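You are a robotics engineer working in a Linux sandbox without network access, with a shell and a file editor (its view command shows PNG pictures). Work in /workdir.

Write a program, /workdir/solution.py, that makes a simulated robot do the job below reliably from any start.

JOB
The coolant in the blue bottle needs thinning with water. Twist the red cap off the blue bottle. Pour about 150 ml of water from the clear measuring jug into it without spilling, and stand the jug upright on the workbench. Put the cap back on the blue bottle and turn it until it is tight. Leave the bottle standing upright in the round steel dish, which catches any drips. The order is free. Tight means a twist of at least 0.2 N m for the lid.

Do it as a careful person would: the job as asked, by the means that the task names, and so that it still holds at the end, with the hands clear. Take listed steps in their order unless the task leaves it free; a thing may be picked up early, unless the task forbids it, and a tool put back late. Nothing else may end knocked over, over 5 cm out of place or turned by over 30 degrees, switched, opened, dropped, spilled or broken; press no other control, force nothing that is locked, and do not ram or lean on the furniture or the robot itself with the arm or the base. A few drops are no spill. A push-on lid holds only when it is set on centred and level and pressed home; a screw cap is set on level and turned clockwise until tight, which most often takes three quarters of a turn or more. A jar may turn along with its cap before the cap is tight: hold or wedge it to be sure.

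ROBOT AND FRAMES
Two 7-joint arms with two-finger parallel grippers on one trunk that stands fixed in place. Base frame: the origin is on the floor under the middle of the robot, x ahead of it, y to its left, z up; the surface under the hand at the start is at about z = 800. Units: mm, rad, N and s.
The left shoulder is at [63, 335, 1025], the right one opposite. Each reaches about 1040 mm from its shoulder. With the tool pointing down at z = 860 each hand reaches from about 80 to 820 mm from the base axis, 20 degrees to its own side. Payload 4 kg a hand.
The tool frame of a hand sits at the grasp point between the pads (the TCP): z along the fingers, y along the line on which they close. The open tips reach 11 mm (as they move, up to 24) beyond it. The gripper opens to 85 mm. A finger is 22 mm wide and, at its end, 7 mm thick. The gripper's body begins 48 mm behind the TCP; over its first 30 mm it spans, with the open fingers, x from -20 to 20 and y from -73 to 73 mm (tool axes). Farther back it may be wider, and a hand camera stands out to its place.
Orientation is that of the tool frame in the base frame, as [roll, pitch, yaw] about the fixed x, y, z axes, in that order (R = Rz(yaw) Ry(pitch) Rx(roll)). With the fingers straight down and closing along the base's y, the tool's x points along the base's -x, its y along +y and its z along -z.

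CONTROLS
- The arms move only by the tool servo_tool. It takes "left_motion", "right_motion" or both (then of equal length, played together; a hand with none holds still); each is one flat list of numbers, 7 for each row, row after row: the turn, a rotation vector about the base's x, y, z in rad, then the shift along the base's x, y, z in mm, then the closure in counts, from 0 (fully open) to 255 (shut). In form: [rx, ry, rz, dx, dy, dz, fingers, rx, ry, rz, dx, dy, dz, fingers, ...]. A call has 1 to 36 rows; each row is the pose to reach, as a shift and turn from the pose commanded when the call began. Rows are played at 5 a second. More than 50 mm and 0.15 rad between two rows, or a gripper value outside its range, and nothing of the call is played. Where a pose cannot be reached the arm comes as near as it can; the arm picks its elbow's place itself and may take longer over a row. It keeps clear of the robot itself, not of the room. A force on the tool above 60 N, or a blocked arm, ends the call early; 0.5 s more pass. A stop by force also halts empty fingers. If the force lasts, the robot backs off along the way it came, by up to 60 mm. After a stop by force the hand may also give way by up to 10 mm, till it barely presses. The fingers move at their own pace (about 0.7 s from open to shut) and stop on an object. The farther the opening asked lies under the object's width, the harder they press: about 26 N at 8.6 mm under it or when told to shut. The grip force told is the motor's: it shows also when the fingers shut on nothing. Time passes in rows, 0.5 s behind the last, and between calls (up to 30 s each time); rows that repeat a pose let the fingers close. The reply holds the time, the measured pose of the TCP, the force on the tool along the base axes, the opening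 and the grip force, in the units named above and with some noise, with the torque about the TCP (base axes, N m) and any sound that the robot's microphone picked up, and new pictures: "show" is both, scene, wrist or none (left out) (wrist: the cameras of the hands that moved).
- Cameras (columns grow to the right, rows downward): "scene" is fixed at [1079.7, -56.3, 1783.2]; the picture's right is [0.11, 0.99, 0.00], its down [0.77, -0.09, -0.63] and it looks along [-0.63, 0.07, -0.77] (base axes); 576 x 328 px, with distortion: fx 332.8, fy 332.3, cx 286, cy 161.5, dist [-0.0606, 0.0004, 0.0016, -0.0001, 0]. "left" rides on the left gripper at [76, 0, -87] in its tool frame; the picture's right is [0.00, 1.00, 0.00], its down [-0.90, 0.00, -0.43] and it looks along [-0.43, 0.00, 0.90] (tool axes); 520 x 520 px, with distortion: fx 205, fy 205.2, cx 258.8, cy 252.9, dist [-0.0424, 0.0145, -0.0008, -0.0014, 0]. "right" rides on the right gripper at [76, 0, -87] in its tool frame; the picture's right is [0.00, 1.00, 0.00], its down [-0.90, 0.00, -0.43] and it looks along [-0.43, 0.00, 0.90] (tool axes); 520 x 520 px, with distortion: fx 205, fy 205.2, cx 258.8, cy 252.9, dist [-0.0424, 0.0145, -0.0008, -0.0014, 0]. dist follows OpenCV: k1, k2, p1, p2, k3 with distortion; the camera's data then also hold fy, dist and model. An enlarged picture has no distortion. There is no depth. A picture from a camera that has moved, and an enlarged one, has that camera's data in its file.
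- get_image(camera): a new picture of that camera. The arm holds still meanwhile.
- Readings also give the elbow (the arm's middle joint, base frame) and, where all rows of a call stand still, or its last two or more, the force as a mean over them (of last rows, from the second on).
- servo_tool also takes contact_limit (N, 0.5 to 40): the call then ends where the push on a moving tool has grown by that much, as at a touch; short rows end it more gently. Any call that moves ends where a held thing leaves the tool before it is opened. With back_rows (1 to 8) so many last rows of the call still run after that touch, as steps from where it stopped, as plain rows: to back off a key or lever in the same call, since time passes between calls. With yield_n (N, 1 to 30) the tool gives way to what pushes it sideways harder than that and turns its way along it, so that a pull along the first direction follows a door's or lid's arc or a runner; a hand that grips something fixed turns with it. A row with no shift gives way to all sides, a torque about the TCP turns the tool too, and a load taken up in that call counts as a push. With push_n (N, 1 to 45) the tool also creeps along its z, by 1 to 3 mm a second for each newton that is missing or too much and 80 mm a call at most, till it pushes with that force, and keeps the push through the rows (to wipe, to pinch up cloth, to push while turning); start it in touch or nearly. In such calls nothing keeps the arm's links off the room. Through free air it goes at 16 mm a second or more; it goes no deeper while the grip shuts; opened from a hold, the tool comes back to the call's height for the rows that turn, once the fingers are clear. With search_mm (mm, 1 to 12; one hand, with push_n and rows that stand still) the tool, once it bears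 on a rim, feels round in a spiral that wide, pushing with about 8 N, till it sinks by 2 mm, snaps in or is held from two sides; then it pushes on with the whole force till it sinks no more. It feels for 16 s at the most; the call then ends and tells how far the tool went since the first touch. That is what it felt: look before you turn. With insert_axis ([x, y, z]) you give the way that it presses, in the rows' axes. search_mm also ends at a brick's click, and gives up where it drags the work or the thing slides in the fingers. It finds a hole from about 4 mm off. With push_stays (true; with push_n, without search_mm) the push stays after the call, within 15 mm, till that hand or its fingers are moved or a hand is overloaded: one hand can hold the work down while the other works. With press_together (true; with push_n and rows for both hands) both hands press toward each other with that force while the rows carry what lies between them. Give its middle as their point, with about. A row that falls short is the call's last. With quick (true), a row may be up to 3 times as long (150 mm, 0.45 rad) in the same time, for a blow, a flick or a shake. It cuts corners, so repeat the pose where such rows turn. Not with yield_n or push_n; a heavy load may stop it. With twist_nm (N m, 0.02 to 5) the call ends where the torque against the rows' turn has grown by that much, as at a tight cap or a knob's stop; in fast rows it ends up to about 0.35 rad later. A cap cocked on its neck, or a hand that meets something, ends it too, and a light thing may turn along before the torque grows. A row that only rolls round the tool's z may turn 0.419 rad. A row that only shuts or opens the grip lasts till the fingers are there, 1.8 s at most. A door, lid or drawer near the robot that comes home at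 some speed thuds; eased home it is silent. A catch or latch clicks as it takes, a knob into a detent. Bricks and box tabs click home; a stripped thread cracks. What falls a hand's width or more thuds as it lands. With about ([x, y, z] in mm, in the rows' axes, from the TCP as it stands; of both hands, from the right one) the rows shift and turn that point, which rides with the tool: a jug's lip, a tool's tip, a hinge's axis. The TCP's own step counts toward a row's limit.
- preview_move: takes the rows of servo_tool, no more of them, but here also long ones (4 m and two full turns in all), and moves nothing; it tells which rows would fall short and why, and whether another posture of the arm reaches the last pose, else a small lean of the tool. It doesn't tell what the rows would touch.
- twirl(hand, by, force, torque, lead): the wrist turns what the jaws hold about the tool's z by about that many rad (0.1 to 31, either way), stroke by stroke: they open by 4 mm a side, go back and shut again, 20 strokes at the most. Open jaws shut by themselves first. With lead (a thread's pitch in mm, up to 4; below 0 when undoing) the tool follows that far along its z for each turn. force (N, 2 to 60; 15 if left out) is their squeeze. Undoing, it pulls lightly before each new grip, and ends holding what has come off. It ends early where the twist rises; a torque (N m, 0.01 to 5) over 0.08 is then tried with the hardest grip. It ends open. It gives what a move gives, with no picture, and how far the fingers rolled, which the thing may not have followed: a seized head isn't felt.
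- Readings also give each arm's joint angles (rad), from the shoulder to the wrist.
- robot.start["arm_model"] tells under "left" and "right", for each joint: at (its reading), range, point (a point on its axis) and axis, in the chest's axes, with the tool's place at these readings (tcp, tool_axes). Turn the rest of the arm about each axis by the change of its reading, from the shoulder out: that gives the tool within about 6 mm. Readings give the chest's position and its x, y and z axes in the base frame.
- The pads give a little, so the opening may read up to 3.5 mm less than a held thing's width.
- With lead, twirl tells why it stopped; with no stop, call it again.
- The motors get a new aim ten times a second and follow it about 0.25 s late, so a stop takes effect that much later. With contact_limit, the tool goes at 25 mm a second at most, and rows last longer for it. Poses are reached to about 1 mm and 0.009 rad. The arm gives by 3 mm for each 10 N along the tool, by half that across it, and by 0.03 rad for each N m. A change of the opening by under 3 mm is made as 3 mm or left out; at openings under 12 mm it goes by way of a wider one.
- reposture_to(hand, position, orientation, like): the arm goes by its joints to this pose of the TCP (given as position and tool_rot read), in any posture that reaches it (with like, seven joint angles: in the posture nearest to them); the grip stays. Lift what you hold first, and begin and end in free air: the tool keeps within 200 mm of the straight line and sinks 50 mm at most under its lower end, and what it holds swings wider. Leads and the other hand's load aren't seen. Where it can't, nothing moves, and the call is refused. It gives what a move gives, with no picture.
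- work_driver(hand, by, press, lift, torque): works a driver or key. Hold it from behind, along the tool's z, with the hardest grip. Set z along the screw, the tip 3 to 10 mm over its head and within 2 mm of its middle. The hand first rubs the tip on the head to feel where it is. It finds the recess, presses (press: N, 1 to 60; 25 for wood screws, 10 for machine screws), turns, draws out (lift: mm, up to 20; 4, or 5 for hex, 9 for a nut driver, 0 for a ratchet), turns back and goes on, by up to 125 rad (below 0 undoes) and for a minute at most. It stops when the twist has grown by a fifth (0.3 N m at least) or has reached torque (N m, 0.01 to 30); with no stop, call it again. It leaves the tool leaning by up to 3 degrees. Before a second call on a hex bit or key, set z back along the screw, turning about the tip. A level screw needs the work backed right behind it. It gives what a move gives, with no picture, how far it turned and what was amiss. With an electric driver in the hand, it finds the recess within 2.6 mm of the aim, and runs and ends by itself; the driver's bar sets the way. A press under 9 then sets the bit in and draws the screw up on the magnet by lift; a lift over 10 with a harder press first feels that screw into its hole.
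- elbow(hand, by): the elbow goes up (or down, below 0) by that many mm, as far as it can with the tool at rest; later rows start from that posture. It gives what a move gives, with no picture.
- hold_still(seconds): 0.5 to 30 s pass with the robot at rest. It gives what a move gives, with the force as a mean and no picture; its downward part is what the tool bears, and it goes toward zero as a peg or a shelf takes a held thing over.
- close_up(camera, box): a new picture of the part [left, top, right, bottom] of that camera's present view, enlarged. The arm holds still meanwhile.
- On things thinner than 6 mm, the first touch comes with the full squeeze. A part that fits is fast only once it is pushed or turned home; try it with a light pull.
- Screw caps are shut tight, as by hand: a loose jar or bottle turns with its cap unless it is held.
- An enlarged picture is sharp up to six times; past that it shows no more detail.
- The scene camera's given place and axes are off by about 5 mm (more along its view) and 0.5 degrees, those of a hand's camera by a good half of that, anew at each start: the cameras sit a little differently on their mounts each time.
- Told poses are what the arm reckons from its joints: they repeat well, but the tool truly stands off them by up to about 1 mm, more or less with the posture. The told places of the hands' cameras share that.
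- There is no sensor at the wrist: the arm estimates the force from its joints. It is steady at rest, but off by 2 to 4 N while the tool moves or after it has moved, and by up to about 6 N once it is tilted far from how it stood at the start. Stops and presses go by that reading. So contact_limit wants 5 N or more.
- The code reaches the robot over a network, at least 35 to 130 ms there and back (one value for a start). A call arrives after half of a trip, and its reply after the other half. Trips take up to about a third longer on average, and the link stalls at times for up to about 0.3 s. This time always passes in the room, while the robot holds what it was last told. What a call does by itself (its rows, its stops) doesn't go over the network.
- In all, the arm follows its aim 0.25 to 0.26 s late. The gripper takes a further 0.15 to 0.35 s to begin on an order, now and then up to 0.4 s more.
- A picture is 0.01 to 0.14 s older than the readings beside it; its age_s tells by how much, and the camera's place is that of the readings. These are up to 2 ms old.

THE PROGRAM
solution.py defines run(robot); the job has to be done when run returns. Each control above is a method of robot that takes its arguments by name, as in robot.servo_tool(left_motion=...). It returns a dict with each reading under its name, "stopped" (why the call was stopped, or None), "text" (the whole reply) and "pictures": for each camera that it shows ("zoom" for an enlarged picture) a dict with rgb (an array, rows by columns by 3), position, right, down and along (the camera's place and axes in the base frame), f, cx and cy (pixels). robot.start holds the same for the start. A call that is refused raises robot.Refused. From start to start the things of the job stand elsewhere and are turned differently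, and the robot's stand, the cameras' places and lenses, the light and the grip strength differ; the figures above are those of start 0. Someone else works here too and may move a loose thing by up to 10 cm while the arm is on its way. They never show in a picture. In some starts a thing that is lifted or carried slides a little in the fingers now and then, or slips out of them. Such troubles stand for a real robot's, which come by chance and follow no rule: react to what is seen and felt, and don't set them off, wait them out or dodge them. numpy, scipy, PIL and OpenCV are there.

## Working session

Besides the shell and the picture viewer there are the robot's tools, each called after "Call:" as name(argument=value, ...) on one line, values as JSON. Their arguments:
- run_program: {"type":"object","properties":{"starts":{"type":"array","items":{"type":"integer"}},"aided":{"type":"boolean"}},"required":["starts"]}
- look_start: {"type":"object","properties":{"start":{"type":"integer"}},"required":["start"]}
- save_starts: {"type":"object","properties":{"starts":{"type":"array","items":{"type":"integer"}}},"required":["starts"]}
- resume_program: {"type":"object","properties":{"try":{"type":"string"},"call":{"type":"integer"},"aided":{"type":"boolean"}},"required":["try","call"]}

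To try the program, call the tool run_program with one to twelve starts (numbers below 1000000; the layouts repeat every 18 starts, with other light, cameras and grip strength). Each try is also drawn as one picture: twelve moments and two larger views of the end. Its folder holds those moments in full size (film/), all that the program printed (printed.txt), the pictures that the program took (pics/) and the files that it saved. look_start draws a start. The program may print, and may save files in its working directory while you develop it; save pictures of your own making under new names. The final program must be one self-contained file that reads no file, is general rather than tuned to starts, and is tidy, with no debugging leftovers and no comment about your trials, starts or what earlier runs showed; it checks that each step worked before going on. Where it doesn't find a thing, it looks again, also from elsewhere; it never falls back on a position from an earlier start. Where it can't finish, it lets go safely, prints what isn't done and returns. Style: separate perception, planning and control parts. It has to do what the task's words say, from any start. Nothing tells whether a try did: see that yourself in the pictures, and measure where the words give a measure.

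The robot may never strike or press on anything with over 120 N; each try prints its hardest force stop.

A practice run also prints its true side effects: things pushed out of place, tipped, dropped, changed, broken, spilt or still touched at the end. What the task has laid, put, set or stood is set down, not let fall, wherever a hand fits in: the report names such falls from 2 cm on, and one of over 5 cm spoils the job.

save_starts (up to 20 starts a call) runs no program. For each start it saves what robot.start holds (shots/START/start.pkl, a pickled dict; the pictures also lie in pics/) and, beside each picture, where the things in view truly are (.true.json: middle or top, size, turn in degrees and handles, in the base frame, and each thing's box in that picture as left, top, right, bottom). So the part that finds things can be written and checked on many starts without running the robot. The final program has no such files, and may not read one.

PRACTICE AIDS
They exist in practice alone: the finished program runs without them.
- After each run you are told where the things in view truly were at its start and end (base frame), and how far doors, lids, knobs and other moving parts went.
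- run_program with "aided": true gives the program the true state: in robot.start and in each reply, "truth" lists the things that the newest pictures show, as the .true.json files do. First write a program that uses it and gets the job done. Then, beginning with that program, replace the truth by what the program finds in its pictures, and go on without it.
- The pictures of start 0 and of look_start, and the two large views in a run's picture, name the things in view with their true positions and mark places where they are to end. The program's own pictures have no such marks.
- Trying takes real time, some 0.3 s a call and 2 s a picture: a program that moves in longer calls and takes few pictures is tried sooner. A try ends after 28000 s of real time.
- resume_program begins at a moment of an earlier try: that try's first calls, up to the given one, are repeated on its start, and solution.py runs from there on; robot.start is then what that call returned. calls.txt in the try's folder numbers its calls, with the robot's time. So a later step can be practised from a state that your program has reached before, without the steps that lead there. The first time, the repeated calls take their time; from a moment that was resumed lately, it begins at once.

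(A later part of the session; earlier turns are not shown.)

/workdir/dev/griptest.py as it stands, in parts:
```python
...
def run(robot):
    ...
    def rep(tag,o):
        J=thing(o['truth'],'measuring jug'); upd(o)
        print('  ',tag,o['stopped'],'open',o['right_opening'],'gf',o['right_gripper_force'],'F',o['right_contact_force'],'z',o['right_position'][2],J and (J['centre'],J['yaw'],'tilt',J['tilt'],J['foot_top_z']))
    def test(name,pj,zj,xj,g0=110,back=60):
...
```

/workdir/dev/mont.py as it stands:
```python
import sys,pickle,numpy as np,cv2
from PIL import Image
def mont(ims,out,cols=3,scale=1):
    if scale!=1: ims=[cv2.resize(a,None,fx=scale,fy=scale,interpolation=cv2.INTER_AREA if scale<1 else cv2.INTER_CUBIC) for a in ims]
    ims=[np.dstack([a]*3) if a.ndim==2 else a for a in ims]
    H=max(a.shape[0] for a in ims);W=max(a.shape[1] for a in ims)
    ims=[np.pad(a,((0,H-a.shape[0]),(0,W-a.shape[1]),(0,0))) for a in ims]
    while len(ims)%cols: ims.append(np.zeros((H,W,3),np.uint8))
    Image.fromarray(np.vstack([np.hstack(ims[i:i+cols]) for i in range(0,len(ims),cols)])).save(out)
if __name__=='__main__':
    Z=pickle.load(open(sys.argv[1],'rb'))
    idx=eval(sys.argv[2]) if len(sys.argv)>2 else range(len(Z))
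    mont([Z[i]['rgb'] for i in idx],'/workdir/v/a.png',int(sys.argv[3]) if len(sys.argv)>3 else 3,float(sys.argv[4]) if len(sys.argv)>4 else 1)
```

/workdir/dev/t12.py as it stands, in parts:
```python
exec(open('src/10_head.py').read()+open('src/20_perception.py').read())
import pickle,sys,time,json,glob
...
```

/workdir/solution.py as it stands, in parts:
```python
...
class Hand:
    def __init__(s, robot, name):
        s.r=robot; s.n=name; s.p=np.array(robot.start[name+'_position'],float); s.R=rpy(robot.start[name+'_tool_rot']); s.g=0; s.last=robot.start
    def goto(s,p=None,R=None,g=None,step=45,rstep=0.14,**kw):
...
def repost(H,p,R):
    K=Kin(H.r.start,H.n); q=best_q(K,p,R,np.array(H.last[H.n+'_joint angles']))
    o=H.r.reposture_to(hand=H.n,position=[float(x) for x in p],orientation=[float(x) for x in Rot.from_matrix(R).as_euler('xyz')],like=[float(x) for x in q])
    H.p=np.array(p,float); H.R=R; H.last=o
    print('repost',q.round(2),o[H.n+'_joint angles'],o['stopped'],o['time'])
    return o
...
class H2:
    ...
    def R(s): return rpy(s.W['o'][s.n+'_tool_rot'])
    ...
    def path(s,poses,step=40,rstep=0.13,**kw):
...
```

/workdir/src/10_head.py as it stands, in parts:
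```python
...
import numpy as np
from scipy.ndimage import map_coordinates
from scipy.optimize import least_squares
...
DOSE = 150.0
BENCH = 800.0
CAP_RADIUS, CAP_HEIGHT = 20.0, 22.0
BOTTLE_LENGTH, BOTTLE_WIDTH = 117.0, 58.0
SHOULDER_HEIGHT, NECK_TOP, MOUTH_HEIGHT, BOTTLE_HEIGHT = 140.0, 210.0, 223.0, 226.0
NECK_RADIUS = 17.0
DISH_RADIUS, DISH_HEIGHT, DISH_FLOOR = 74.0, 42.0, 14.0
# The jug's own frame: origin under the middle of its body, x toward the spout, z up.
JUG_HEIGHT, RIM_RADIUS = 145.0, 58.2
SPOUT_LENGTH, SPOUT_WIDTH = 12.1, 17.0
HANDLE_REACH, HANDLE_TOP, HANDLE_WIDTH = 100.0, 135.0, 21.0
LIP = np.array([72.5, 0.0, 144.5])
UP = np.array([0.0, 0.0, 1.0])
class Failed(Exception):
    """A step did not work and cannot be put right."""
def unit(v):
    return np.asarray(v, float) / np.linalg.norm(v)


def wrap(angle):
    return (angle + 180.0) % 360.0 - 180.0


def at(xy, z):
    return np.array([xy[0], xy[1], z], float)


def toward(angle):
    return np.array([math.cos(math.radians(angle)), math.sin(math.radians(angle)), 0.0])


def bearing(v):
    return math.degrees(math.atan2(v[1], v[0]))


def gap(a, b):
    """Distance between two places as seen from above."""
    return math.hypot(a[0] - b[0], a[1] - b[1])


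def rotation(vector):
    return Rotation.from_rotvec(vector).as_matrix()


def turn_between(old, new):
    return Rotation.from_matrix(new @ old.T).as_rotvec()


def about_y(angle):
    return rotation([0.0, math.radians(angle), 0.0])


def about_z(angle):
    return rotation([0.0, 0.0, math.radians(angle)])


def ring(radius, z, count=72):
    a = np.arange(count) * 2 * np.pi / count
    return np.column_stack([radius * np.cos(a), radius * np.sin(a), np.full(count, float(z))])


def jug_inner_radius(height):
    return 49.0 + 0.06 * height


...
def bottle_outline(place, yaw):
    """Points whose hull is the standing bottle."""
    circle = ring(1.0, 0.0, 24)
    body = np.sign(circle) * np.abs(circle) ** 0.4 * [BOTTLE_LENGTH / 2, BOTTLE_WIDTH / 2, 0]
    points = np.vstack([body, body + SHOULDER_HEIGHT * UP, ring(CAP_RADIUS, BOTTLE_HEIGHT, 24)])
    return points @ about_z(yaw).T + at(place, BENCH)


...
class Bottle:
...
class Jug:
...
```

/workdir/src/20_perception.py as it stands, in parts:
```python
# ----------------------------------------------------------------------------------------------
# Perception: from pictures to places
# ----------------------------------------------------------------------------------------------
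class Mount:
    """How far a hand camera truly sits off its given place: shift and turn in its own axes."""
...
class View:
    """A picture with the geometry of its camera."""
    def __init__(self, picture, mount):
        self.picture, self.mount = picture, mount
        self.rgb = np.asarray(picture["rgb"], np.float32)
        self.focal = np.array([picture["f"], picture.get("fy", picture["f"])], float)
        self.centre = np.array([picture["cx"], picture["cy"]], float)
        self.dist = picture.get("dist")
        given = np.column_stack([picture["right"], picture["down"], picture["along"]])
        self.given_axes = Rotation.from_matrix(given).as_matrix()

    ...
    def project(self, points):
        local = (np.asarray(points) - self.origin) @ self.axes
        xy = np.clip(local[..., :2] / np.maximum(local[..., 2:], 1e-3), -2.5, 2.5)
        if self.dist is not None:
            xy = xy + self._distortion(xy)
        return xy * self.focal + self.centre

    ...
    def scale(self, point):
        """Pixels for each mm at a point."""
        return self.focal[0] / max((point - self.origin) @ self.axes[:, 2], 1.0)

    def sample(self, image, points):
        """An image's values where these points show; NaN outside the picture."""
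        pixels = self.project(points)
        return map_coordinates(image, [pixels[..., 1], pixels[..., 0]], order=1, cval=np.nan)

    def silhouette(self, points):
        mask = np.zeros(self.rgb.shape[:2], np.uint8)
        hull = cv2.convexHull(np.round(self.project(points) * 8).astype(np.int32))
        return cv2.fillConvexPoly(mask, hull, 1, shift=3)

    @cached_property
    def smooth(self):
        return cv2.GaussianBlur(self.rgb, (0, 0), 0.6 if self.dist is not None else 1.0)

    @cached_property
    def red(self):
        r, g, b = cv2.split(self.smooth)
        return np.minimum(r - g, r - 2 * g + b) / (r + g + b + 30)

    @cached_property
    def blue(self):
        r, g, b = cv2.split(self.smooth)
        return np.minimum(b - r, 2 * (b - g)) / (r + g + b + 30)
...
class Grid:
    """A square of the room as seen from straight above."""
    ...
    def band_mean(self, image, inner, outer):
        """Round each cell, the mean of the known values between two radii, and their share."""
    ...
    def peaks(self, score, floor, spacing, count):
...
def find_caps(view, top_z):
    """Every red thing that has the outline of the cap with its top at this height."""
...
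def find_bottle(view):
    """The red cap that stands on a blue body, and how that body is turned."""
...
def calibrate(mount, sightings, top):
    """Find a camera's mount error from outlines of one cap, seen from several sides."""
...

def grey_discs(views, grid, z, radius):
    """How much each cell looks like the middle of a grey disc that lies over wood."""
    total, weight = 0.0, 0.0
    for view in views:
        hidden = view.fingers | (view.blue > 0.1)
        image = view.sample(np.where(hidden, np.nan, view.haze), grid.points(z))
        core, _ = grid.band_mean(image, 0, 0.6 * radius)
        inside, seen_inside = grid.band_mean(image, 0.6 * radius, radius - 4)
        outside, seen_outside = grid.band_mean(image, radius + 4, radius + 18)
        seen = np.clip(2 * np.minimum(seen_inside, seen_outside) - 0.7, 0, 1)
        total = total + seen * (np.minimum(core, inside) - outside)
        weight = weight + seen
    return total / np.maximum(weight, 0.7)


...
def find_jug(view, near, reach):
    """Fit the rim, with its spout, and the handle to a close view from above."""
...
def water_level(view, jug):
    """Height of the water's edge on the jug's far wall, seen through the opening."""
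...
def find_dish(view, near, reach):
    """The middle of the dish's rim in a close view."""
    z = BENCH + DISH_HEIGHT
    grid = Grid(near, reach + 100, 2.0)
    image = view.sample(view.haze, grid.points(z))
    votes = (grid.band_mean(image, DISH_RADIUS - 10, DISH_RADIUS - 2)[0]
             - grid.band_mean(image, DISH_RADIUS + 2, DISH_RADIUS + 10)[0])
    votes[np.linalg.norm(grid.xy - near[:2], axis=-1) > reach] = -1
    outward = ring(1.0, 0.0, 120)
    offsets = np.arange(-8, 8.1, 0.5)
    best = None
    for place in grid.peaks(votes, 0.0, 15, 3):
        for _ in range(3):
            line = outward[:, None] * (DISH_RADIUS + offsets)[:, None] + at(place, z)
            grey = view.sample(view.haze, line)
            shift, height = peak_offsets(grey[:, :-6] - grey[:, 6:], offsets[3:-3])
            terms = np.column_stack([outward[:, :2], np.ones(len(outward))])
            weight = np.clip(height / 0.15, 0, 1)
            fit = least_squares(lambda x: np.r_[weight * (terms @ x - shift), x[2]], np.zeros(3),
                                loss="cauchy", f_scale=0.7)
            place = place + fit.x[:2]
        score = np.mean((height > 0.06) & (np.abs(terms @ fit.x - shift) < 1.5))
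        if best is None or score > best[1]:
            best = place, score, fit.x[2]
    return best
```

```bash
cd /workdir; cat > dev/t13.py <<'E'
exec(open('src/10_head.py').read())
import pickle,json,glob
def thing(T,n): return next((t for t in T if t['name']==n),None)
for s in range(18):
    d=pickle.load(open(f'shots/{s}/start.pkl','rb')); T=[]
    for f in glob.glob(f'shots/{s}/pics/*.true.json'):
        x=json.load(open(f)); T+=x['things'] if isinstance(x,dict) else x
    B=thing(T,'coolant bottle'); J=thing(T,'measuring jug'); yaw=J['yaw']+180; c=np.array(J['centre'][:2])+14*toward(yaw)[:2]; D=np.array(thing(T,'steel parts dish')['centre'][:2])
    g=c-77*toward(yaw)[:2]; sh=np.array([63,-335.])
    print(s,'edge',round(thing(T,'workbench')['top'][0]-407.5),'B',B['centre'][:2],B['yaw'],'J',c.round(),wrap(yaw),'roll',round(wrap(yaw-90-bearing(g-sh))),'dist',round(gap(g,sh)),'D',D, d['right_position'], d['chest position'])
print(d['arm_model']['right'])
E
python3 dev/t13.py
```

```text
0 edge 326 B [523.0, -48.0] -20.0 J [ 423. -245.] 38.0 roll -60 dist 302 D [ 675. -120.] [330.4, -179.6, 1233.9] [0.0, 0.1, 1024.8]
1 edge 426 B [576.0, 27.0] 130.0 J [ 555. -216.] -21.0 roll -130 dist 445 D [ 775. -220.] [355.4, -122.7, 1233.4] [-0.1, -0.2, 1024.8]
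2 edge 376 B [417.0, -64.0] -115.0 J [ 484. -272.] -83.0 roll 168 dist 434 D [ 739. -172.] [343.7, -153.3, 1234.0] [0.1, 0.1, 1024.7]
3 edge 426 B [547.0, 105.0] -59.0 J [ 583. -297.] -56.0 roll -158 dist 488 D [ 775. -120.] [365.3, -89.9, 1261.9] [0.0, -0.0, 1024.7]
4 edge 426 B [543.0, -156.0] 24.0 J [ 581. -311.] 0.0 roll -93 dist 442 D [ 807. -175.] [312.9, -209.2, 1233.7] [0.1, -0.1, 1024.9]
5 edge 376 B [495.0, -260.0] -25.0 J [ 450. -418.] 134.0 roll 61 dist 462 D [ 725. -220.] [295.4, -232.8, 1234.3] [0.1, -0.1, 1024.9]
6 edge 426 B [494.0, -90.0] 3.0 J [ 475. -314.] -120.0 roll 139 dist 459 D [ 775. -120.] [326.2, -186.9, 1233.9] [-0.1, 0.0, 1024.8]
7 edge 326 B [387.0, -112.0] -40.0 J [ 430. -329.] 7.0 roll -82 dist 290 D [ 675. -120.] [327.2, -185.9, 1234.2] [0.0, 0.1, 1024.8]
8 edge 426 B [480.0, -99.0] -137.0 J [ 489. -381.] -178.0 roll 97 dist 505 D [ 709. -171.] [324.3, -191.3, 1256.7] [-0.1, 0.0, 1024.6]
9 edge 324 B [429.0, -159.0] -118.0 J [ 377. -364.] 155.0 roll 74 dist 389 D [ 675. -220.] [305.1, -220.6, 1233.7] [0.1, 0.1, 1024.8]
10 edge 326 B [383.0, -97.0] -73.0 J [ 434. -433.] 164.0 roll 89 dist 460 D [ 675. -220.] [318.7, -200.6, 1233.8] [-0.0, -0.1, 1024.8]
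11 edge 326 B [412.0, 47.0] 35.0 J [ 439. -200.] 96.0 roll -3 dist 388 D [ 675. -220.] [345.5, -149.7, 1234.2] [-0.2, 0.2, 1024.8]
12 edge 376 B [433.0, -13.0] 70.0 J [ 486. -292.] 61.0 roll -25 dist 386 D [ 725. -170.] [349.1, -139.9, 1233.8] [-0.1, -0.0, 1024.8]
13 edge 426 B [579.0, 118.0] 176.0 J [ 510. -249.] -153.0 roll 104 dist 529 D [ 803. -174.] [352.8, -130.2, 1234.4] [0.1, 0.0, 1024.9]
14 edge 326 B [488.0, -78.0] 155.0 J [ 486. -269.] -86.0 roll 165 dist 441 D [ 728. -230.] [319.9, -198.1, 1234.0] [-0.0, 0.2, 1024.9]
15 edge 326 B [449.0, -168.0] -38.0 J [ 464. -375.] -127.0 roll 140 dist 447 D [ 701. -160.] [301.6, -225.1, 1257.0] [0.0, -0.2, 1024.7]
16 edge 376 B [501.0, -92.0] 24.0 J [ 447. -364.] 81.0 roll 7 dist 387 D [ 725. -220.] [296.0, -231.9, 1234.0] [-0.1, 0.2, 1025.1]
17 edge 376 B [546.0, -150.0] 138.0 J [ 479. -380.] 112.0 roll 37 dist 460 D [ 763. -167.] [298.6, -227.6, 1234.1] [0.0, 0.0, 1024.9]
{'at': [1.48702, -0.19164, 0.82414, 1.36101, 0.1501, 1.90573, 2.522], 'range': [[-3.05433, 3.05433], [-2.19911, 2.19911], [-3.05433, 3.05433], [0.03491, 2.53073], [-3.05433, 3.05433], [-2.04204, 2.04204], [-3.05433, 3.05433]], 'point': [[60.0, -330.0, -128.4], [65.4, -330.4, 0.0], [68.4, -370.9, 206.5], [61.1, -405.9, 414.0], [216.9, -286.2, 483.8], [298.0, -227.8, 518.9], [298.4, -227.6, 351.4]], 'axis': [[0.0, 0.0, 1.0], [-0.9965, 0.0836, 0.0], [0.0159, 0.1897, -0.9817], [-0.6166, 0.7748, 0.1397], [-0.7666, -0.5504, -0.3309], [-0.5828, 0.8126, -0.0014], [-0.0027, -0.0002, 1.0]], 'slides': [False, False, False, False, False, False, False], 'tcp': [298.8, -227.6, 209.4], 'tool_axes': [[-1.0, -0.0026, -0.0027], [-0.0026, 1.0, 0.0002], [0.0027, 0.0002, -1.0]]}
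```

```bash
cd /workdir; python3 - <<'E'
import re
p='src/10_head.py'; s=open(p).read()
s=s.replace("""    points = np.vstack([body, body + SHOULDER_HEIGHT * UP, ring(CAP_RADIUS, BOTTLE_HEIGHT, 24)])
""","""    points = np.vstack([body, body + SHOULDER_HEIGHT * UP, body * [0.7, 0.85, 0] + 185 * UP,
                        ring(CAP_RADIUS, BOTTLE_HEIGHT, 24)])
""").replace("140.0, 210.0, 223.0, 226.0","145.0, 210.0, 223.0, 226.0")
s=s.replace("from scipy.ndimage import map_coordinates","from scipy.ndimage import distance_transform_edt, map_coordinates")
open(p,'w').write(s)
p='src/20_perception.py'; s=open(p).read()
s=s.replace("""        self.rgb = np.asarray(picture["rgb"], np.float32)
""","").replace("""    @cached_property
    def smooth(self):
        return cv2.GaussianBlur(self.rgb, (0, 0), 0.6 if self.dist is not None else 1.0)
""","""    @cached_property
    def smooth(self):
        rgb = np.asarray(self.picture["rgb"], np.float32)
        return cv2.GaussianBlur(rgb, (0, 0), 1.0 if self.dist is None else 0.6)
""").replace("np.zeros(self.rgb.shape[:2], np.uint8)","np.zeros(self.smooth.shape[:2], np.uint8)")
s=s.replace("""def grey_discs(views, grid, z, radius):
    \"\"\"How much each cell looks like the middle of a grey disc that lies over wood.\"\"\"
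    total, weight = 0.0, 0.0
    for view in views:
        hidden = view.fingers | (view.blue > 0.1)
        image = view.sample(np.where(hidden, np.nan, view.haze), grid.points(z))
        core, _ = grid.band_mean(image, 0, 0.6 * radius)
        inside, seen_inside = grid.band_mean(image, 0.6 * radius, radius - 4)
        outside, seen_outside = grid.band_mean(image, radius + 4, radius + 18)
        seen = np.clip(2 * np.minimum(seen_inside, seen_outside) - 0.7, 0, 1)
        total = total + seen * (np.minimum(core, inside) - outside)
        weight = weight + seen
    return total / np.maximum(weight, 0.7)
""","""def grey_discs(view, grid, radius):
    \"\"\"How much each cell looks like the middle of a grey disc that lies a little over wood.\"\"\"
    hidden = view.fingers | (view.blue > 0.1)
    image = view.sample(np.where(hidden, np.nan, view.haze), grid.points(BENCH + DISH_HEIGHT))
    core, _ = grid.band_mean(image, 0, 0.6 * radius)
    inside, seen_inside = grid.band_mean(image, 0.6 * radius, radius - 4)
    outside, seen_outside = grid.band_mean(image, radius + 4, radius + 18)
    seen = np.clip(3 * np.minimum(seen_inside, seen_outside) - 1, 0, 1)
    return seen * (np.minimum(core, inside) - outside)


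def likely_dishes(view, grid):
    return grid.peaks(grey_discs(view, grid, DISH_RADIUS), 0.1, 80, 3)


def likely_jugs(view, grid):
    \"\"\"Places where there may be a disc of water, smaller than the dish.\"\"\"
    water, dish = grey_discs(view, grid, jug_inner_radius(DISH_HEIGHT)), grey_discs(view, grid, DISH_RADIUS)
    for place in grid.peaks(dish, 0.18, 80, 1):
        water[np.linalg.norm(grid.xy - place, axis=-1) < DISH_RADIUS + 20] = 0
    return grid.peaks(water, 0.04, 60, 8)
""")
s=s.replace("""            best = place, score, fit.x[2]
    return best
""","""            best = place, score
    return best[0] if best and best[1] > 0.4 else None


# The bench

class BenchMap:
    \"\"\"Where the bench is bare wood, the bottle left aside.\"\"\"

    def __init__(self, views, bottle):
        self.grid = grid = Grid(bottle.place, 450, 5.0)
        cells = grid.points(BENCH)
        local = (cells - at(bottle.place, BENCH)) @ about_z(bottle.yaw)
        bare = np.all(np.abs(local[..., :2]) < [BOTTLE_LENGTH / 2 + 25, BOTTLE_WIDTH / 2 + 25], -1)
        taken = np.zeros_like(bare)
        for view in views:
            outline = view.silhouette(bottle_outline(bottle.place, bottle.yaw))
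            hidden = view.fingers | (cv2.dilate(outline, np.ones((17, 17))) > 0)
            haze = view.sample(np.where(hidden, np.nan, view.haze), cells)
            wood = np.nanpercentile(haze, 30)
            bare |= np.isfinite(haze)
            taken |= (haze > wood + 0.4 * (1 - wood)) | (np.isfinite(haze) & (view.sample(view.red, cells) > 0.1))
        bulky = cv2.morphologyEx(np.uint8(taken), cv2.MORPH_OPEN, np.ones((7, 7)))
        self._clear = distance_transform_edt(bare & ~taken) * grid.step
        self._clear_of_bulk = distance_transform_edt(bulky == 0) * grid.step

    def _look_up(self, table, places):
        index = (np.asarray(places)[..., :2] - self.grid.xy[0, 0]) / self.grid.step
        return map_coordinates(table, [index[..., 0], index[..., 1]], order=1, cval=0.0)

    def room(self, places):
        \"\"\"How far bare wood reaches round these places.\"\"\"
        return self._look_up(self._clear, places)

    def headroom(self, places):
        \"\"\"The same, with slim things that lie flat counted as bare.\"\"\"
        return self._look_up(self._clear_of_bulk, places)
""")
open(p,'w').write(s)
E
cat > src/30_planning.py <<'E'
# ----------------------------------------------------------------------------------------------
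# Planning: from places to poses of the tool
# ----------------------------------------------------------------------------------------------

SAFE_HEIGHT = BENCH + BOTTLE_HEIGHT + 55
LOOK_HEIGHT = BENCH + 430
SIDE_HEADING = -95.0
POUR_YAW = 180.0


def tool_axes(heading, lean=0.0):
    """Fingers down and the camera toward the heading; a lean swings the fingers that way."""
    return about_z(heading) @ about_y(-lean) @ np.diag([1.0, -1.0, -1.0])


def swing_and_heading(axes):
    """Split tool axes into a swing away from straight down and a heading."""
    sideways = np.cross(-UP, axes[:, 2])
    swing = sideways / np.sinc(math.acos(np.clip(-axes[2, 2], -1, 1)) / math.pi)
    return swing, bearing(rotation(-swing) @ axes[:, 0])


def cap_pose(top, heading, lean=0.0):
    """The pose in which the pads lie on the sides of a cap, clear of what is under it."""
    axes = tool_axes(heading, lean)
    return top + (0.06 * lean - 9.0) * UP - 11.0 * axes[:, 2], axes


def side_pose(bottle, back=0.0):
    """The level pose that takes the bottle's flat faces from the left, camera on top."""
    heading = SIDE_HEADING + wrap(2 * (bottle.yaw - SIDE_HEADING)) / 2
    return at(bottle.place, BENCH + 122) - (32 + back) * toward(heading), tool_axes(heading, 90)


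class Reach:
    """What an arm can reach, and how its wrist is wound there."""

    def __init__(self, start, name):
        model = start["arm_model"][name]
        joints = np.array(model["point"]) @ np.array(start["chest axes"]) + start["chest position"]
        local = np.array(model["point"])
        self.shoulder = at(joints[0], joints[1, 2])
        self.span = np.linalg.norm(joints[3] - joints[1]) + np.linalg.norm(joints[5] - joints[3]) - 25
        self.hand = np.linalg.norm(local[5] - model["tcp"])
        self.sense = 1 if name == "right" else -1

    def allows(self, position, axes):
        return np.linalg.norm(position - self.hand * axes[:, 2] - self.shoulder) < self.span

    def outward(self, place):
        return bearing(np.asarray(place)[:2] - self.shoulder[:2])

    def sweep(self, start, end, roll):
        """Poses between two, turning the way that keeps the last joint, now at roll, in range."""
        (swing0, heading0), (swing1, heading1) = swing_and_heading(start[1]), swing_and_heading(end[1])
        wound = self.sense * math.degrees(roll)
        wound += wrap(heading0 - self.outward(start[0]) - wound)
        target = wrap(heading1 - self.outward(end[0]))
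        count = 2 + int(abs(target - wound) / 7 + np.linalg.norm(swing1 - swing0) / 0.15)
        poses = []
        for k in np.linspace(0, 1, count)[1:]:
            position = start[0] + k * (end[0] - start[0])
            heading = self.outward(position) + wound + k * (target - wound)
            poses.append((position, rotation(swing0 + k * (swing1 - swing0)) @ tool_axes(heading)))
        return poses

    def viewpoint(self, target, camera, height):
        """The pose that puts the camera over a target, or as nearly over it as the arm allows."""
        offset, along = camera
        heading = self.outward(target)
        for back in range(0, 400, 15):
            lean = math.degrees(math.atan2(-along[0], along[2]) + math.atan2(back, height - BENCH))
            axes = tool_axes(heading, lean)
            position = at(target, height) - back * toward(heading) - axes @ offset
            if self.allows(position, axes):
                return position, axes
        return None

    def least_lean(self, tops, heading):
        """The least lean with which the hand gets to all these cap tops."""
        for lean in range(0, 50, 5):
            if all(self.allows(*cap_pose(top, heading, lean)) for top in tops):
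                return lean
        raise Failed("the bottle's place is out of reach")


def from_segment(points, a, b):
    """Distance of points from a line segment, as seen from above."""
    points, a, along = points[..., :2], a[:2], (b - a)[:2]
    share = np.clip((points - a) @ along / max(along @ along, 1e-9), 0, 1)
    return np.linalg.norm(points - a - share[..., None] * along, axis=-1)


def from_jug(points, jug):
    middle, ahead = at(jug.place, 0), toward(jug.yaw)
    body = from_segment(points, middle, middle + 14 * ahead) - RIM_RADIUS - 2
    return np.minimum(body, from_segment(points, middle, middle - (HANDLE_REACH - 10) * ahead) - 12)


def from_held_bottle(points, bottle):
    """Distance from the bottle and from the hand that holds it by its side."""
    middle, ahead = at(bottle.place, 0), side_pose(bottle)[1][:, 2]
    body = from_segment(points, middle - 32 * ahead, middle + 32 * ahead) - 33
    return np.minimum(body, from_segment(points, middle - 110 * ahead, middle - 400 * ahead) - 75)


def choose_work_spot(bench, jug, left, right):
    """Bare bench for the bottle that suits both arms and leaves room round the jug."""
    handy = (left.shoulder + right.shoulder)[:2] / 2 + [420, 20]
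    spots = Grid(handy, 120, 10.0).xy.reshape(-1, 2)
    cost = (np.linalg.norm(spots - handy, axis=1)
            + 3 * np.maximum(290 - np.linalg.norm(spots - jug.place, axis=1), 0)
            + 10 * np.maximum(75 - bench.room(spots), 0))
    for spot in spots[cost.argsort()]:
        if bench.room(spot[None])[0] > 50 and right.allows(at(spot, SAFE_HEIGHT), tool_axes(0)):
            return spot
    raise Failed("there is no free place to work")


def hand_clearance(places, heading, bottle, jug):
    """The least gap between a hand that points down at these places and the tall things."""
    outline = [(x, y, 0) for x, y in [(0, 0), (-45, 0), (-25, 70), (25, 70), (-25, -70), (25, -70),
                                      (60, 45), (60, -45), (100, 40), (100, -40), (100, 0)]]
    points = places[:, None] + (np.array(outline) @ about_z(heading).T)[:, :2]
    return np.minimum(from_held_bottle(points, bottle), from_jug(points, jug)).min(1)


def choose_cap_spot(bench, bottle, jug, reach):
    """Bare bench for the cap, with the hand's heading there."""
    spots = Grid(bottle.place, 260, 10.0).xy.reshape(-1, 2)
    spots = spots[[reach.allows(at(spot, SAFE_HEIGHT), tool_axes(0)) for spot in spots]]
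    best = (-np.inf,)
    for heading in reach.outward(bottle.place) + np.arange(-135, 121, 15):
        merit = (np.minimum(hand_clearance(spots, heading, bottle, jug), 50)
                 + 2 * np.minimum(bench.room(spots) - 60, 0) - 0.02 * np.linalg.norm(spots - bottle.place, axis=1))
        if merit.max() > best[0]:
            best = merit.max(), spots[merit.argmax()], heading
    if best[0] < 0:
        raise Failed("there is no free place for the cap")
    return best[1:]


def choose_cap_heading(place, bottle, jug, reach):
    headings = reach.outward(place) + np.arange(-150, 151, 10)
    room = np.array([hand_clearance(place[None, :2], heading, bottle, jug)[0] for heading in headings])
    if room.max() < 0:
        raise Failed("the hand has no room at the cap")
    return headings[(np.minimum(room, 50) - 0.02 * np.abs(headings - reach.outward(place))).argmax()]


def choose_route(start, end, bench, jug):
    """Places to pass so that a bottle carried low keeps away from the jug and bulky things."""
    def cost(via):
        line = np.vstack([np.linspace(start, via, 15), np.linspace(via, end, 15)])
        between = (np.linalg.norm(line - end, axis=1) > DISH_RADIUS + 90) & (np.linalg.norm(line - start, axis=1) > 60)
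        return (gap(start, via) + gap(via, end) + 3 * np.maximum(100 - from_jug(line, jug), 0).sum()
                + 0.5 * np.maximum(75 - bench.headroom(line), 0)[between].sum())

    middle = (start + end) / 2
    return [min(Grid(middle, 150, 15.0).xy.reshape(-1, 2), key=lambda via: cost(via) + 0.05 * gap(via, middle)), end]


@dataclass
class JugHold:
    """The tool's pose in the jug's frame: one finger inside the wall, one behind the handle."""
    position: np.ndarray
    axes: np.ndarray

    @classmethod
    def planned(cls):
        return cls(np.array([-77.0, 0.0, 122.0]), tool_axes(-90))

    def standing(self, place, yaw, lift=0.0):
        return at(place, BENCH + lift) + about_z(yaw) @ self.position, about_z(yaw) @ self.axes

    def pouring(self, lip, tilt):
        jug = about_z(POUR_YAW) @ about_y(tilt)
        return lip + jug @ (self.position - LIP), jug @ self.axes


def volume_at_level(level):
    heights = np.linspace(JUG_FLOOR, level, 50)
    return np.mean(np.pi * jug_inner_radius(heights) ** 2) * (level - JUG_FLOOR) / 1000


def tilt_that_keeps(volume):
    """The tilt at which just this much water stays in the jug."""
    heights = np.arange(JUG_FLOOR + 0.25, JUG_HEIGHT, 0.5)
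    radius = jug_inner_radius(heights)
    tilts = np.arange(85.0, 5.0, -0.5)
    edge = LIP[0] - 1.5 - (LIP[2] - heights) / np.tan(np.radians(tilts))[:, None]
    half = np.arccos(np.clip(edge / radius, -1, 1))
    kept = (radius ** 2 * (half - np.sin(half) * np.cos(half))).sum(1) * 0.5 / 1000
    return float(np.interp(volume, kept, tilts))


def lip_over_mouth(tilt):
    """Where the lip is held while pouring, from the middle of the mouth."""
    return -3.0 * toward(POUR_YAW) + (14.0 + 0.5 * max(52.0 - tilt, 0.0)) * UP


E
sed -i 's/^JUG_HEIGHT, RIM_RADIUS = 145.0, 58.2/JUG_HEIGHT, JUG_FLOOR, RIM_RADIUS = 145.0, 3.5, 58.2/' src/10_head.py
cat > src/40_control.py <<'E'
# ----------------------------------------------------------------------------------------------
# Control: moving the arms and taking pictures
# ----------------------------------------------------------------------------------------------

OPEN, SHUT = 0, 255
MAX_ROWS = 36


class Interrupted(Failed):
    """A move ended early."""


class Arm:
    """One arm with its gripper and camera."""

    def __init__(self, robot, readings, name):
        self.robot, self.readings, self.name = robot, readings, name
        self.reach = Reach(robot.start, name)
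        self.mount = Mount()
        self.closure = OPEN
        self.first_view = first = View(robot.start["pictures"][name], self.mount)
        self.camera_offset = (first.origin - self.position) @ self.axes
        self.camera_axes = self.axes.T @ first.axes

    def read(self, key):
        return np.array(self.readings[f"{self.name}_{key}"], float)

    @property
    def position(self):
        return self.read("position")

    @property
    def axes(self):
        return Rotation.from_euler("xyz", self.read("tool_rot")).as_matrix()

    @property
    def pose(self):
        return self.position, self.axes

    def holds(self, width, slack=4.0):
        return self.closure == SHUT and abs(self.read("opening") - width) < slack

    def _note(self, reply):
        self.readings.update({key: value for key, value in reply.items() if value is not None})
        return reply.get("stopped")

    def _servo(self, rows, **options):
        motion = {f"{self.name}_motion": [float(x) for row in rows for x in (*row, self.closure)]}
        return self._note(self.robot.servo_tool(**motion, **options))

    def _play(self, poses, speed, spin, **options):
        """Go through poses at no more than these speeds; tell why it was stopped, if it was."""
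        steps = [self.pose]
        for position, axes in poses:
            shift, turn = position - steps[-1][0], turn_between(steps[-1][1], axes)
            count = math.ceil(5 * max(np.linalg.norm(shift) / speed, math.degrees(np.linalg.norm(turn)) / spin, 0.1))
            origin, base = steps[-1]
            steps += [(origin + k * shift, rotation(k * turn) @ base) for k in np.arange(1, count + 1) / count]
        steps = steps[1:]
        while steps:
            rows = [np.r_[turn_between(self.axes, axes), position - self.position]
                    for position, axes in steps[:MAX_ROWS]]
            count = next((k for k, row in enumerate(rows) if np.linalg.norm(row[:3]) > 2.8), len(rows))
            stopped = self._servo(rows[:count], **options)
            if stopped:
                return stopped
            position, axes = steps[count - 1]
            if np.linalg.norm(position - self.position) > 12 or np.linalg.norm(turn_between(self.axes, axes)) > 0.12:
                raise Interrupted(f"the {self.name} hand fell short of its pose")
            steps = steps[count:]
        return None

    def follow(self, poses, speed=200.0, spin=36.0):
        stopped = self._play(poses, speed, spin)
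        if stopped:
            raise Interrupted(stopped)

    def move(self, position, axes=None, speed=200.0, spin=36.0):
        self.follow([(position, self.axes if axes is None else axes)], speed, spin)

    def rise(self, by, speed=200.0):
        self.move(self.position + by * UP, speed=speed)

    def feel(self, position, axes=None, speed=25.0, limit=7.0):
        """Go toward a pose and stop at a touch; tell whether there was one."""
        pose = position, self.axes if axes is None else axes
        return bool(self._play([pose], speed, 20.0, contact_limit=limit))

    def sweep(self, position, axes, speed=200.0, spin=36.0):
        self.follow(self.reach.sweep(self.pose, (position, axes), self.read("joint angles")[6]), speed, spin)

    def travel(self, position, axes):
        """Go up over everything on the bench, and across to over a pose."""
        if self.position[2] < SAFE_HEIGHT - 15:
            self.move(at(self.position, SAFE_HEIGHT - 10))
        self.sweep(at(position, max(position[2], SAFE_HEIGHT - 10)), axes)

    def reposture(self, position, axes, like):
        with warnings.catch_warnings():
            warnings.simplefilter("ignore")
            angles = Rotation.from_matrix(axes).as_euler("xyz")
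        stopped = self._note(self.robot.reposture_to(
            hand=self.name, position=position.tolist(), orientation=angles.tolist(), like=list(like)))
        if stopped:
            raise Interrupted(stopped)

    def keep_elbow_up(self):
        lack = BENCH + 220 - self.read("elbow")[2]
        if lack > 20:
            self._note(self.robot.elbow(hand=self.name, by=float(lack)))

    def grip(self, closure):
        self.closure = closure
        self._servo([np.zeros(6)] * 2)

    def twirl(self, **options):
        reply = self.robot.twirl(hand=self.name, **options)
        self._note(reply)
        self.closure = SHUT if self.read("gripper_force") > 5 else OPEN
        return reply

    def wait(self, seconds):
        self._note(self.robot.hold_still(seconds=seconds))

    def look(self):
        return View(self.robot.get_image(camera=self.name)["pictures"][self.name], self.mount)

    def look_closely(self, point, radius):
        """An enlarged picture of what lies within a radius of a point."""
        axes = self.axes @ self.camera_axes
        lens = View(dict(self.first_view.picture, position=self.position + self.axes @ self.camera_offset,
                         right=axes[:, 0], down=axes[:, 1], along=axes[:, 2]), self.mount)
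        size = np.array(self.first_view.picture["rgb"].shape[1::-1])
        half = int(np.clip(radius * lens.scale(point), 30, size.min() / 2 - 1))
        middle = np.clip(np.round(lens.project(point)), half, size - half).astype(int)
        box = [*(middle - half).tolist(), *(middle + half).tolist()]
        return View(self.robot.close_up(camera=self.name, box=box)["pictures"]["zoom"], self.mount)

    def go_to_look(self, place, height=LOOK_HEIGHT):
        """Bring the camera over a place; tell whether the arm gets there."""
        pose = self.reach.viewpoint(place, (self.camera_offset, self.camera_axes[:, 2]), height)
        if pose:
            self.travel(*pose)
        return pose is not None


E
cat > src/50_job.py <<'E'
# ----------------------------------------------------------------------------------------------
# The job, step by step
# ----------------------------------------------------------------------------------------------

SIDE_POSTURE = (-0.6, 1.3, -1.0, 1.6, -0.3, 1.3, 1.9)
CAP_GRIP, JUG_GRIP, SIDE_GRIP = 39.4, 48.8, 57.0
HALF_OPEN = 50
TRIES = 4


class Job:
    def __init__(self, robot):
        readings = dict(robot.start)
        self.left, self.right = Arm(robot, readings, "left"), Arm(robot, readings, "right")
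        self.first_views = [self.right.first_view, self.left.first_view]
        self.bottle = self.jug = self.dish = self.cap = None

    # Looking for things

    def overviews(self):
        """Wide views of the bench: from where the hand is, then from other places."""
        yield self.right.look()
        for ahead, aside in [(420, 100), (420, -80), (420, 330), (650, 150), (650, -50)]:
            if self.right.go_to_look(self.right.reach.shoulder[:2] + [ahead, aside], LOOK_HEIGHT + 80):
                yield self.right.look()

    def search(self, name, last_seen, guess, inspect):
        """Inspect the place where a thing was last seen, then the places that wide views suggest."""
        def places():
            if last_seen is None:
                yield from (place for view in self.first_views for place in guess(view))
            else:
                yield last_seen
            yield from (place for view in self.overviews() for place in guess(view))

        for place in places():
            found = inspect(place) if self.right.go_to_look(place) else None
            if found is not None:
                return found
        raise Failed(f"the {name} was not found")

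    def within(self, places, distance):
        return [place for place in places if 230 < gap(place, self.right.reach.shoulder) < distance]

    def reach_grid(self):
        return Grid(self.right.reach.shoulder[:2] + [500, 150], 450, 4.0)

    def locate_bottle(self):
        def guess(view):
            return [bottle.place for bottle in [find_bottle(view)] if bottle]

        def inspect(place):
            return find_bottle(self.right.look_closely(at(place, BENCH + SHOULDER_HEIGHT), 110))

        self.bottle = self.search("bottle", self.bottle and self.bottle.place, guess, inspect)

    def locate_jug(self):
        def guess(view):
            return self.within(likely_jugs(view, self.reach_grid()), 700)[:2]

        def inspect(place):
            return find_jug(self.right.look_closely(at(place, BENCH + JUG_HEIGHT), 135), place, 55)

        self.jug = self.search("jug", self.jug and self.jug.place, guess, inspect)

    def locate_dish(self):
        def guess(view):
            return self.within(likely_dishes(view, self.reach_grid()), 900)

        def inspect(place):
            return find_dish(self.right.look_closely(at(place, BENCH + DISH_HEIGHT), 140), place, 50)

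        self.dish = self.search("dish", self.dish, guess, inspect)

    def locate_loose_cap(self):
        def guess(view):
            return self.within([top[:2] for top, _ in find_caps(view, BENCH + CAP_HEIGHT)], 700)

        def inspect(place):
            sighting = self.sight_cap(at(place, BENCH + CAP_HEIGHT), 70)
            return sighting and sighting[0][:2]

        self.cap = self.search("cap", self.cap, guess, inspect)

    def sight_cap(self, top, radius=45):
        """The cap's top, outline and picture, if it stands about there."""
        view = self.right.look_closely(top - CAP_HEIGHT / 2 * UP, radius)
        return next(((found, contour, view) for found, contour in find_caps(view, top[2])), None)

    # The bottle

    def take_by_cap(self, heading, lean, foot=BENCH):
        """Close the right hand on the cap of the standing bottle; tell whether it was there."""
        top = at(self.bottle.place, foot + BOTTLE_HEIGHT)
        self.right.travel(*cap_pose(top + 45 * UP, heading, lean))
        sighting = self.sight_cap(top)
        if not sighting or gap(sighting[0], top) > 12:
            return False
        top = sighting[0]
        self.right.move(*cap_pose(top + 35 * UP, heading, lean))
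        if not self.right.feel(*cap_pose(top, heading, lean)):
            self.right.grip(SHUT)
            if self.right.holds(CAP_GRIP):
                self.bottle.place = top[:2]
                return True
        self.let_go_and_rise()
        return False

    def let_go_and_rise(self, closure=OPEN):
        self.right.grip(closure)
        self.right.rise(45, speed=100)

    def set_down(self, expected, depth=10):
        """Lower what the right hand holds, which should land after so many mm, till it lands."""
        if expected > 12:
            self.right.rise(12 - expected, speed=60)
        return self.right.feel(self.right.position - (min(expected, 12) + depth) * UP, speed=12, limit=5.0)

    def carry(self, route):
        shift = self.right.position[:2] - self.bottle.place
        self.right.follow([(at(place + shift, self.right.position[2]), self.right.axes) for place in route], speed=80)
        self.bottle.place = route[-1]

    def bring_bottle(self):
        """Stand the bottle between the arms, its narrow side toward the left hand."""
        right, reach = self.right, self.right.reach
        self.left.travel(self.left.reach.shoulder + [340, 0, 180], tool_axes(0))
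        self.locate_jug()
        spot = None
        for _ in range(TRIES + 1):
            self.locate_bottle()
            bench = BenchMap([right.look()], self.bottle)
            if spot is None:
                spot = choose_work_spot(bench, self.jug, self.left.reach, reach)
            turn = wrap(2 * (SIDE_HEADING - self.bottle.yaw)) / 2
            if gap(self.bottle.place, spot) < 20 and abs(turn) < 8:
                return
            heading = reach.outward(self.bottle.place) - turn / 3
            lean = reach.least_lean([at(self.bottle.place, SAFE_HEIGHT)], heading)
            if not self.take_by_cap(heading, lean):
                continue
            try:
                right.rise(18, speed=40)
                self.carry(choose_route(self.bottle.place, spot, bench, self.jug))
                right.sweep(*cap_pose(at(spot, BENCH + BOTTLE_HEIGHT + 18), heading + turn, lean), spin=30)
            except Interrupted:
                pass
            if right.holds(CAP_GRIP):
                self.set_down(18)
            self.let_go_and_rise()
        raise Failed("the bottle could not be brought to the work spot")

    def calibrate_camera(self):
        """Look at the cap from several sides to learn how the right camera sits."""
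        right = self.right
        for _ in range(TRIES):
            top = at(self.bottle.place, BENCH + BOTTLE_HEIGHT)
            outward = right.reach.outward(top)
            sightings = [self.sight_cap(top)]
            for roll, aside, height in [(90, 0, 45), (0, 70, 50), (-90, 0, 45)]:
                right.travel(top + height * UP + aside * toward(outward - 110), tool_axes(outward + roll))
                sightings.append(self.sight_cap(top))
            if all(sightings):
                place, misfit = calibrate(right.mount, [(view, contour) for _, contour, view in sightings], top)
                if misfit < 0.5:
                    self.bottle.place = place
                    return
            right.mount.error = np.zeros(6)
            self.locate_bottle()
        raise Failed("the views of the cap do not agree")

    def hold_bottle(self):
        """Take the bottle by its flat faces with the left hand."""
        left = self.left
        position, axes = side_pose(self.bottle, 130)
        left.reposture(position + 170 * UP, axes, SIDE_POSTURE)
        left.move(*side_pose(self.bottle, 75), speed=120)
        left.keep_elbow_up()
        touched = left.feel(*side_pose(self.bottle))
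        left.grip(SHUT)
        if touched or not left.holds(SIDE_GRIP):
            raise Failed("the left hand did not get the bottle")

    def release_bottle(self):
        left = self.left
        left.grip(OPEN)
        left.move(left.position - 110 * left.axes[:, 2], speed=80)
        left.rise(150)

    # The cap

    def uncap(self):
        right = self.right
        heading = right.reach.outward(self.bottle.place)
        if not self.take_by_cap(heading, 0):
            raise Failed("the cap was not where it should be")
        for _ in range(TRIES):
            right.twirl(by=-12.0, force=26.0, lead=-3.0)
            if right.holds(CAP_GRIP) and not right.feel(right.position + 25 * UP, limit=10.0):
                return
        raise Failed("the cap did not come off")

    def park_cap(self, bench):
        right = self.right
        self.cap, heading = choose_cap_spot(bench, self.bottle, self.jug, right.reach)
        position, axes = cap_pose(at(self.cap, BENCH + CAP_HEIGHT), heading)
        right.travel(position, axes)
        right.move(position + 25 * UP, speed=120)
        self.set_down(25)
        self.let_go_and_rise(HALF_OPEN)

    def fetch_cap(self):
        right = self.right
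        for _ in range(TRIES):
            self.locate_loose_cap()
            heading = choose_cap_heading(self.cap, self.bottle, self.jug, right.reach)
            top = at(self.cap, BENCH + CAP_HEIGHT)
            right.travel(*cap_pose(top, heading))
            right.closure = HALF_OPEN
            right.move(*cap_pose(top + 45 * UP, heading), speed=120)
            sighting = self.sight_cap(top)
            if sighting and gap(sighting[0], top) < 12:
                right.move(*cap_pose(sighting[0] + 30 * UP, heading))
                if not right.feel(*cap_pose(sighting[0], heading)):
                    right.grip(SHUT)
                    if right.holds(CAP_GRIP):
                        return
            self.let_go_and_rise()
        raise Failed("the cap could not be picked up")

    def recap(self):
        right = self.right
        top = at(self.bottle.place, BENCH + BOTTLE_HEIGHT)
        heading = SIDE_HEADING + 90
        self.fetch_cap()
        right.travel(*cap_pose(top, heading))
        right.move(*cap_pose(top + 28 * UP, heading), speed=60)
        self.left.look_closely(top + 5 * UP, 40)
        right.feel(*cap_pose(top - 5 * UP, heading), speed=12, limit=6.0)
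        self.left.look_closely(top + 5 * UP, 40)
        right.twirl(by=14.0, force=20.0, lead=3.0, torque=0.5)
        self.let_go_and_rise()
        self.left.look_closely(top + 5 * UP, 40)

    # The jug

    def hover_over_jug(self):
        """Stand over the jug's handle and measure the water; None if the jug has gone."""
        right = self.right
        right.closure = HALF_OPEN
        position, axes = JugHold.planned().standing(self.jug.place, self.jug.yaw, 90)
        if np.linalg.norm(right.position - position) > 100:
            right.travel(position, axes)
        right.move(position, axes, speed=120)
        view = right.look_closely(at(self.jug.place, BENCH + 110), 125)
        jug = find_jug(view, self.jug.place, 25)
        if jug is None or gap(jug.place, self.jug.place) > 10 or abs(wrap(jug.yaw - self.jug.yaw)) > 10:
            return None
        self.jug = jug
        level, contrast = water_level(view, jug)
        return volume_at_level(level)

    def take_jug(self):
        """Grip the jug; tell how much water is in it."""
        right = self.right
        for _ in range(TRIES):
            self.locate_jug()
            volume = self.hover_over_jug()
            if volume is None:
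                continue
            position, axes = JugHold.planned().standing(self.jug.place, self.jug.yaw)
            right.move(position + 55 * UP, axes)
            if not right.feel(position, axes, limit=6.0):
                right.grip(SHUT)
                if right.holds(JUG_GRIP):
                    return volume
            self.let_go_and_rise(HALF_OPEN)
        raise Failed("the jug could not be gripped")

    def turn_jug(self, hold, place, start_yaw, end_yaw):
        """Turn the lifted jug about its own axis."""
        right = self.right
        poses = right.reach.sweep(right.pose, hold.standing(place, end_yaw, 90), right.read("joint angles")[6])
        offset = swing_and_heading(hold.axes)[1]
        right.follow([hold.standing(place, swing_and_heading(axes)[1] - offset, 90) for _, axes in poses],
                     speed=100, spin=30)

    def pour(self, dose):
        right, left = self.right, self.left
        mouth = at(self.bottle.place, BENCH + MOUTH_HEIGHT)
        behind = -toward(POUR_YAW)
        aside = toward(POUR_YAW + 90)
        stations = [mouth + 40 * behind + 200 * aside + 10 * UP, mouth + 55 * behind + 24 * UP, mouth + 8 * behind + 24 * UP]
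        frames = [(stations[0] + 85 * behind + 5 * UP, 125), (mouth + 35 * behind, 62)]
        backgrounds = [left.look_closely(*frame) for frame in frames]
        volume = self.take_jug()
        hold = JugHold.planned()
        onset, end = tilt_that_keeps(volume), tilt_that_keeps(volume - dose)
        ready = onset - 7
        lay_by = stations[0] + LIP[0] * behind
        right.rise(15, speed=30)
        right.move(*hold.standing(self.jug.place, self.jug.yaw, 90), speed=80)
        right.move(*hold.standing(lay_by, self.jug.yaw, 90), speed=80)
        self.turn_jug(hold, lay_by, self.jug.yaw, POUR_YAW)
        right.follow([hold.pouring(stations[0], tilt) for tilt in np.linspace(0, ready, 12)], speed=80, spin=12)
        left.look_closely(*frames[0])
        right.follow([hold.pouring(stations[1] + 60 * aside, ready), hold.pouring(stations[1], ready)], speed=50)
        left.look_closely(*frames[1])
        right.move(*hold.pouring(stations[2], ready), speed=30)
        left.look_closely(*frames[1])
        hold = self.correct_hold(hold)

        def over_mouth(tilt):
            return hold.pouring(mouth + lip_over_mouth(tilt), tilt)

        right.follow([over_mouth(tilt) for tilt in (ready + 2, onset - 2)], speed=15, spin=3)
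        right.follow([over_mouth(tilt) for tilt in np.linspace(onset - 2, end, 5)], speed=15, spin=1.8)
        right.wait(4)
        right.follow([over_mouth(tilt) for tilt in np.linspace(end, end - 10, 4)], speed=40, spin=10)
        right.wait(1)
        right.follow([hold.pouring(lip, ready) for lip in (stations[2], stations[1], stations[1] + 60 * aside, stations[0])],
                     speed=60, spin=10)
        right.follow([hold.pouring(stations[0], tilt) for tilt in np.linspace(ready, 0, 12)], speed=80, spin=15)
        self.turn_jug(hold, lay_by, POUR_YAW, self.jug.yaw)
        right.move(*hold.standing(self.jug.place, self.jug.yaw, 90), speed=80)
        self.set_down(90)
        self.let_go_and_rise(HALF_OPEN)
        return volume - self.hover_over_jug()

    def correct_hold(self, hold):
        return hold

    # The dish

    def stand_in_dish(self):
        right, reach = self.right, self.right.reach
        self.locate_dish()
        bench = BenchMap([right.look()], self.bottle)
        lift = DISH_HEIGHT + 18
        heading = reach.outward(self.dish)
        lean = reach.least_lean([at(self.dish, BENCH + BOTTLE_HEIGHT + lift + 15)], heading)
        self.release_bottle()
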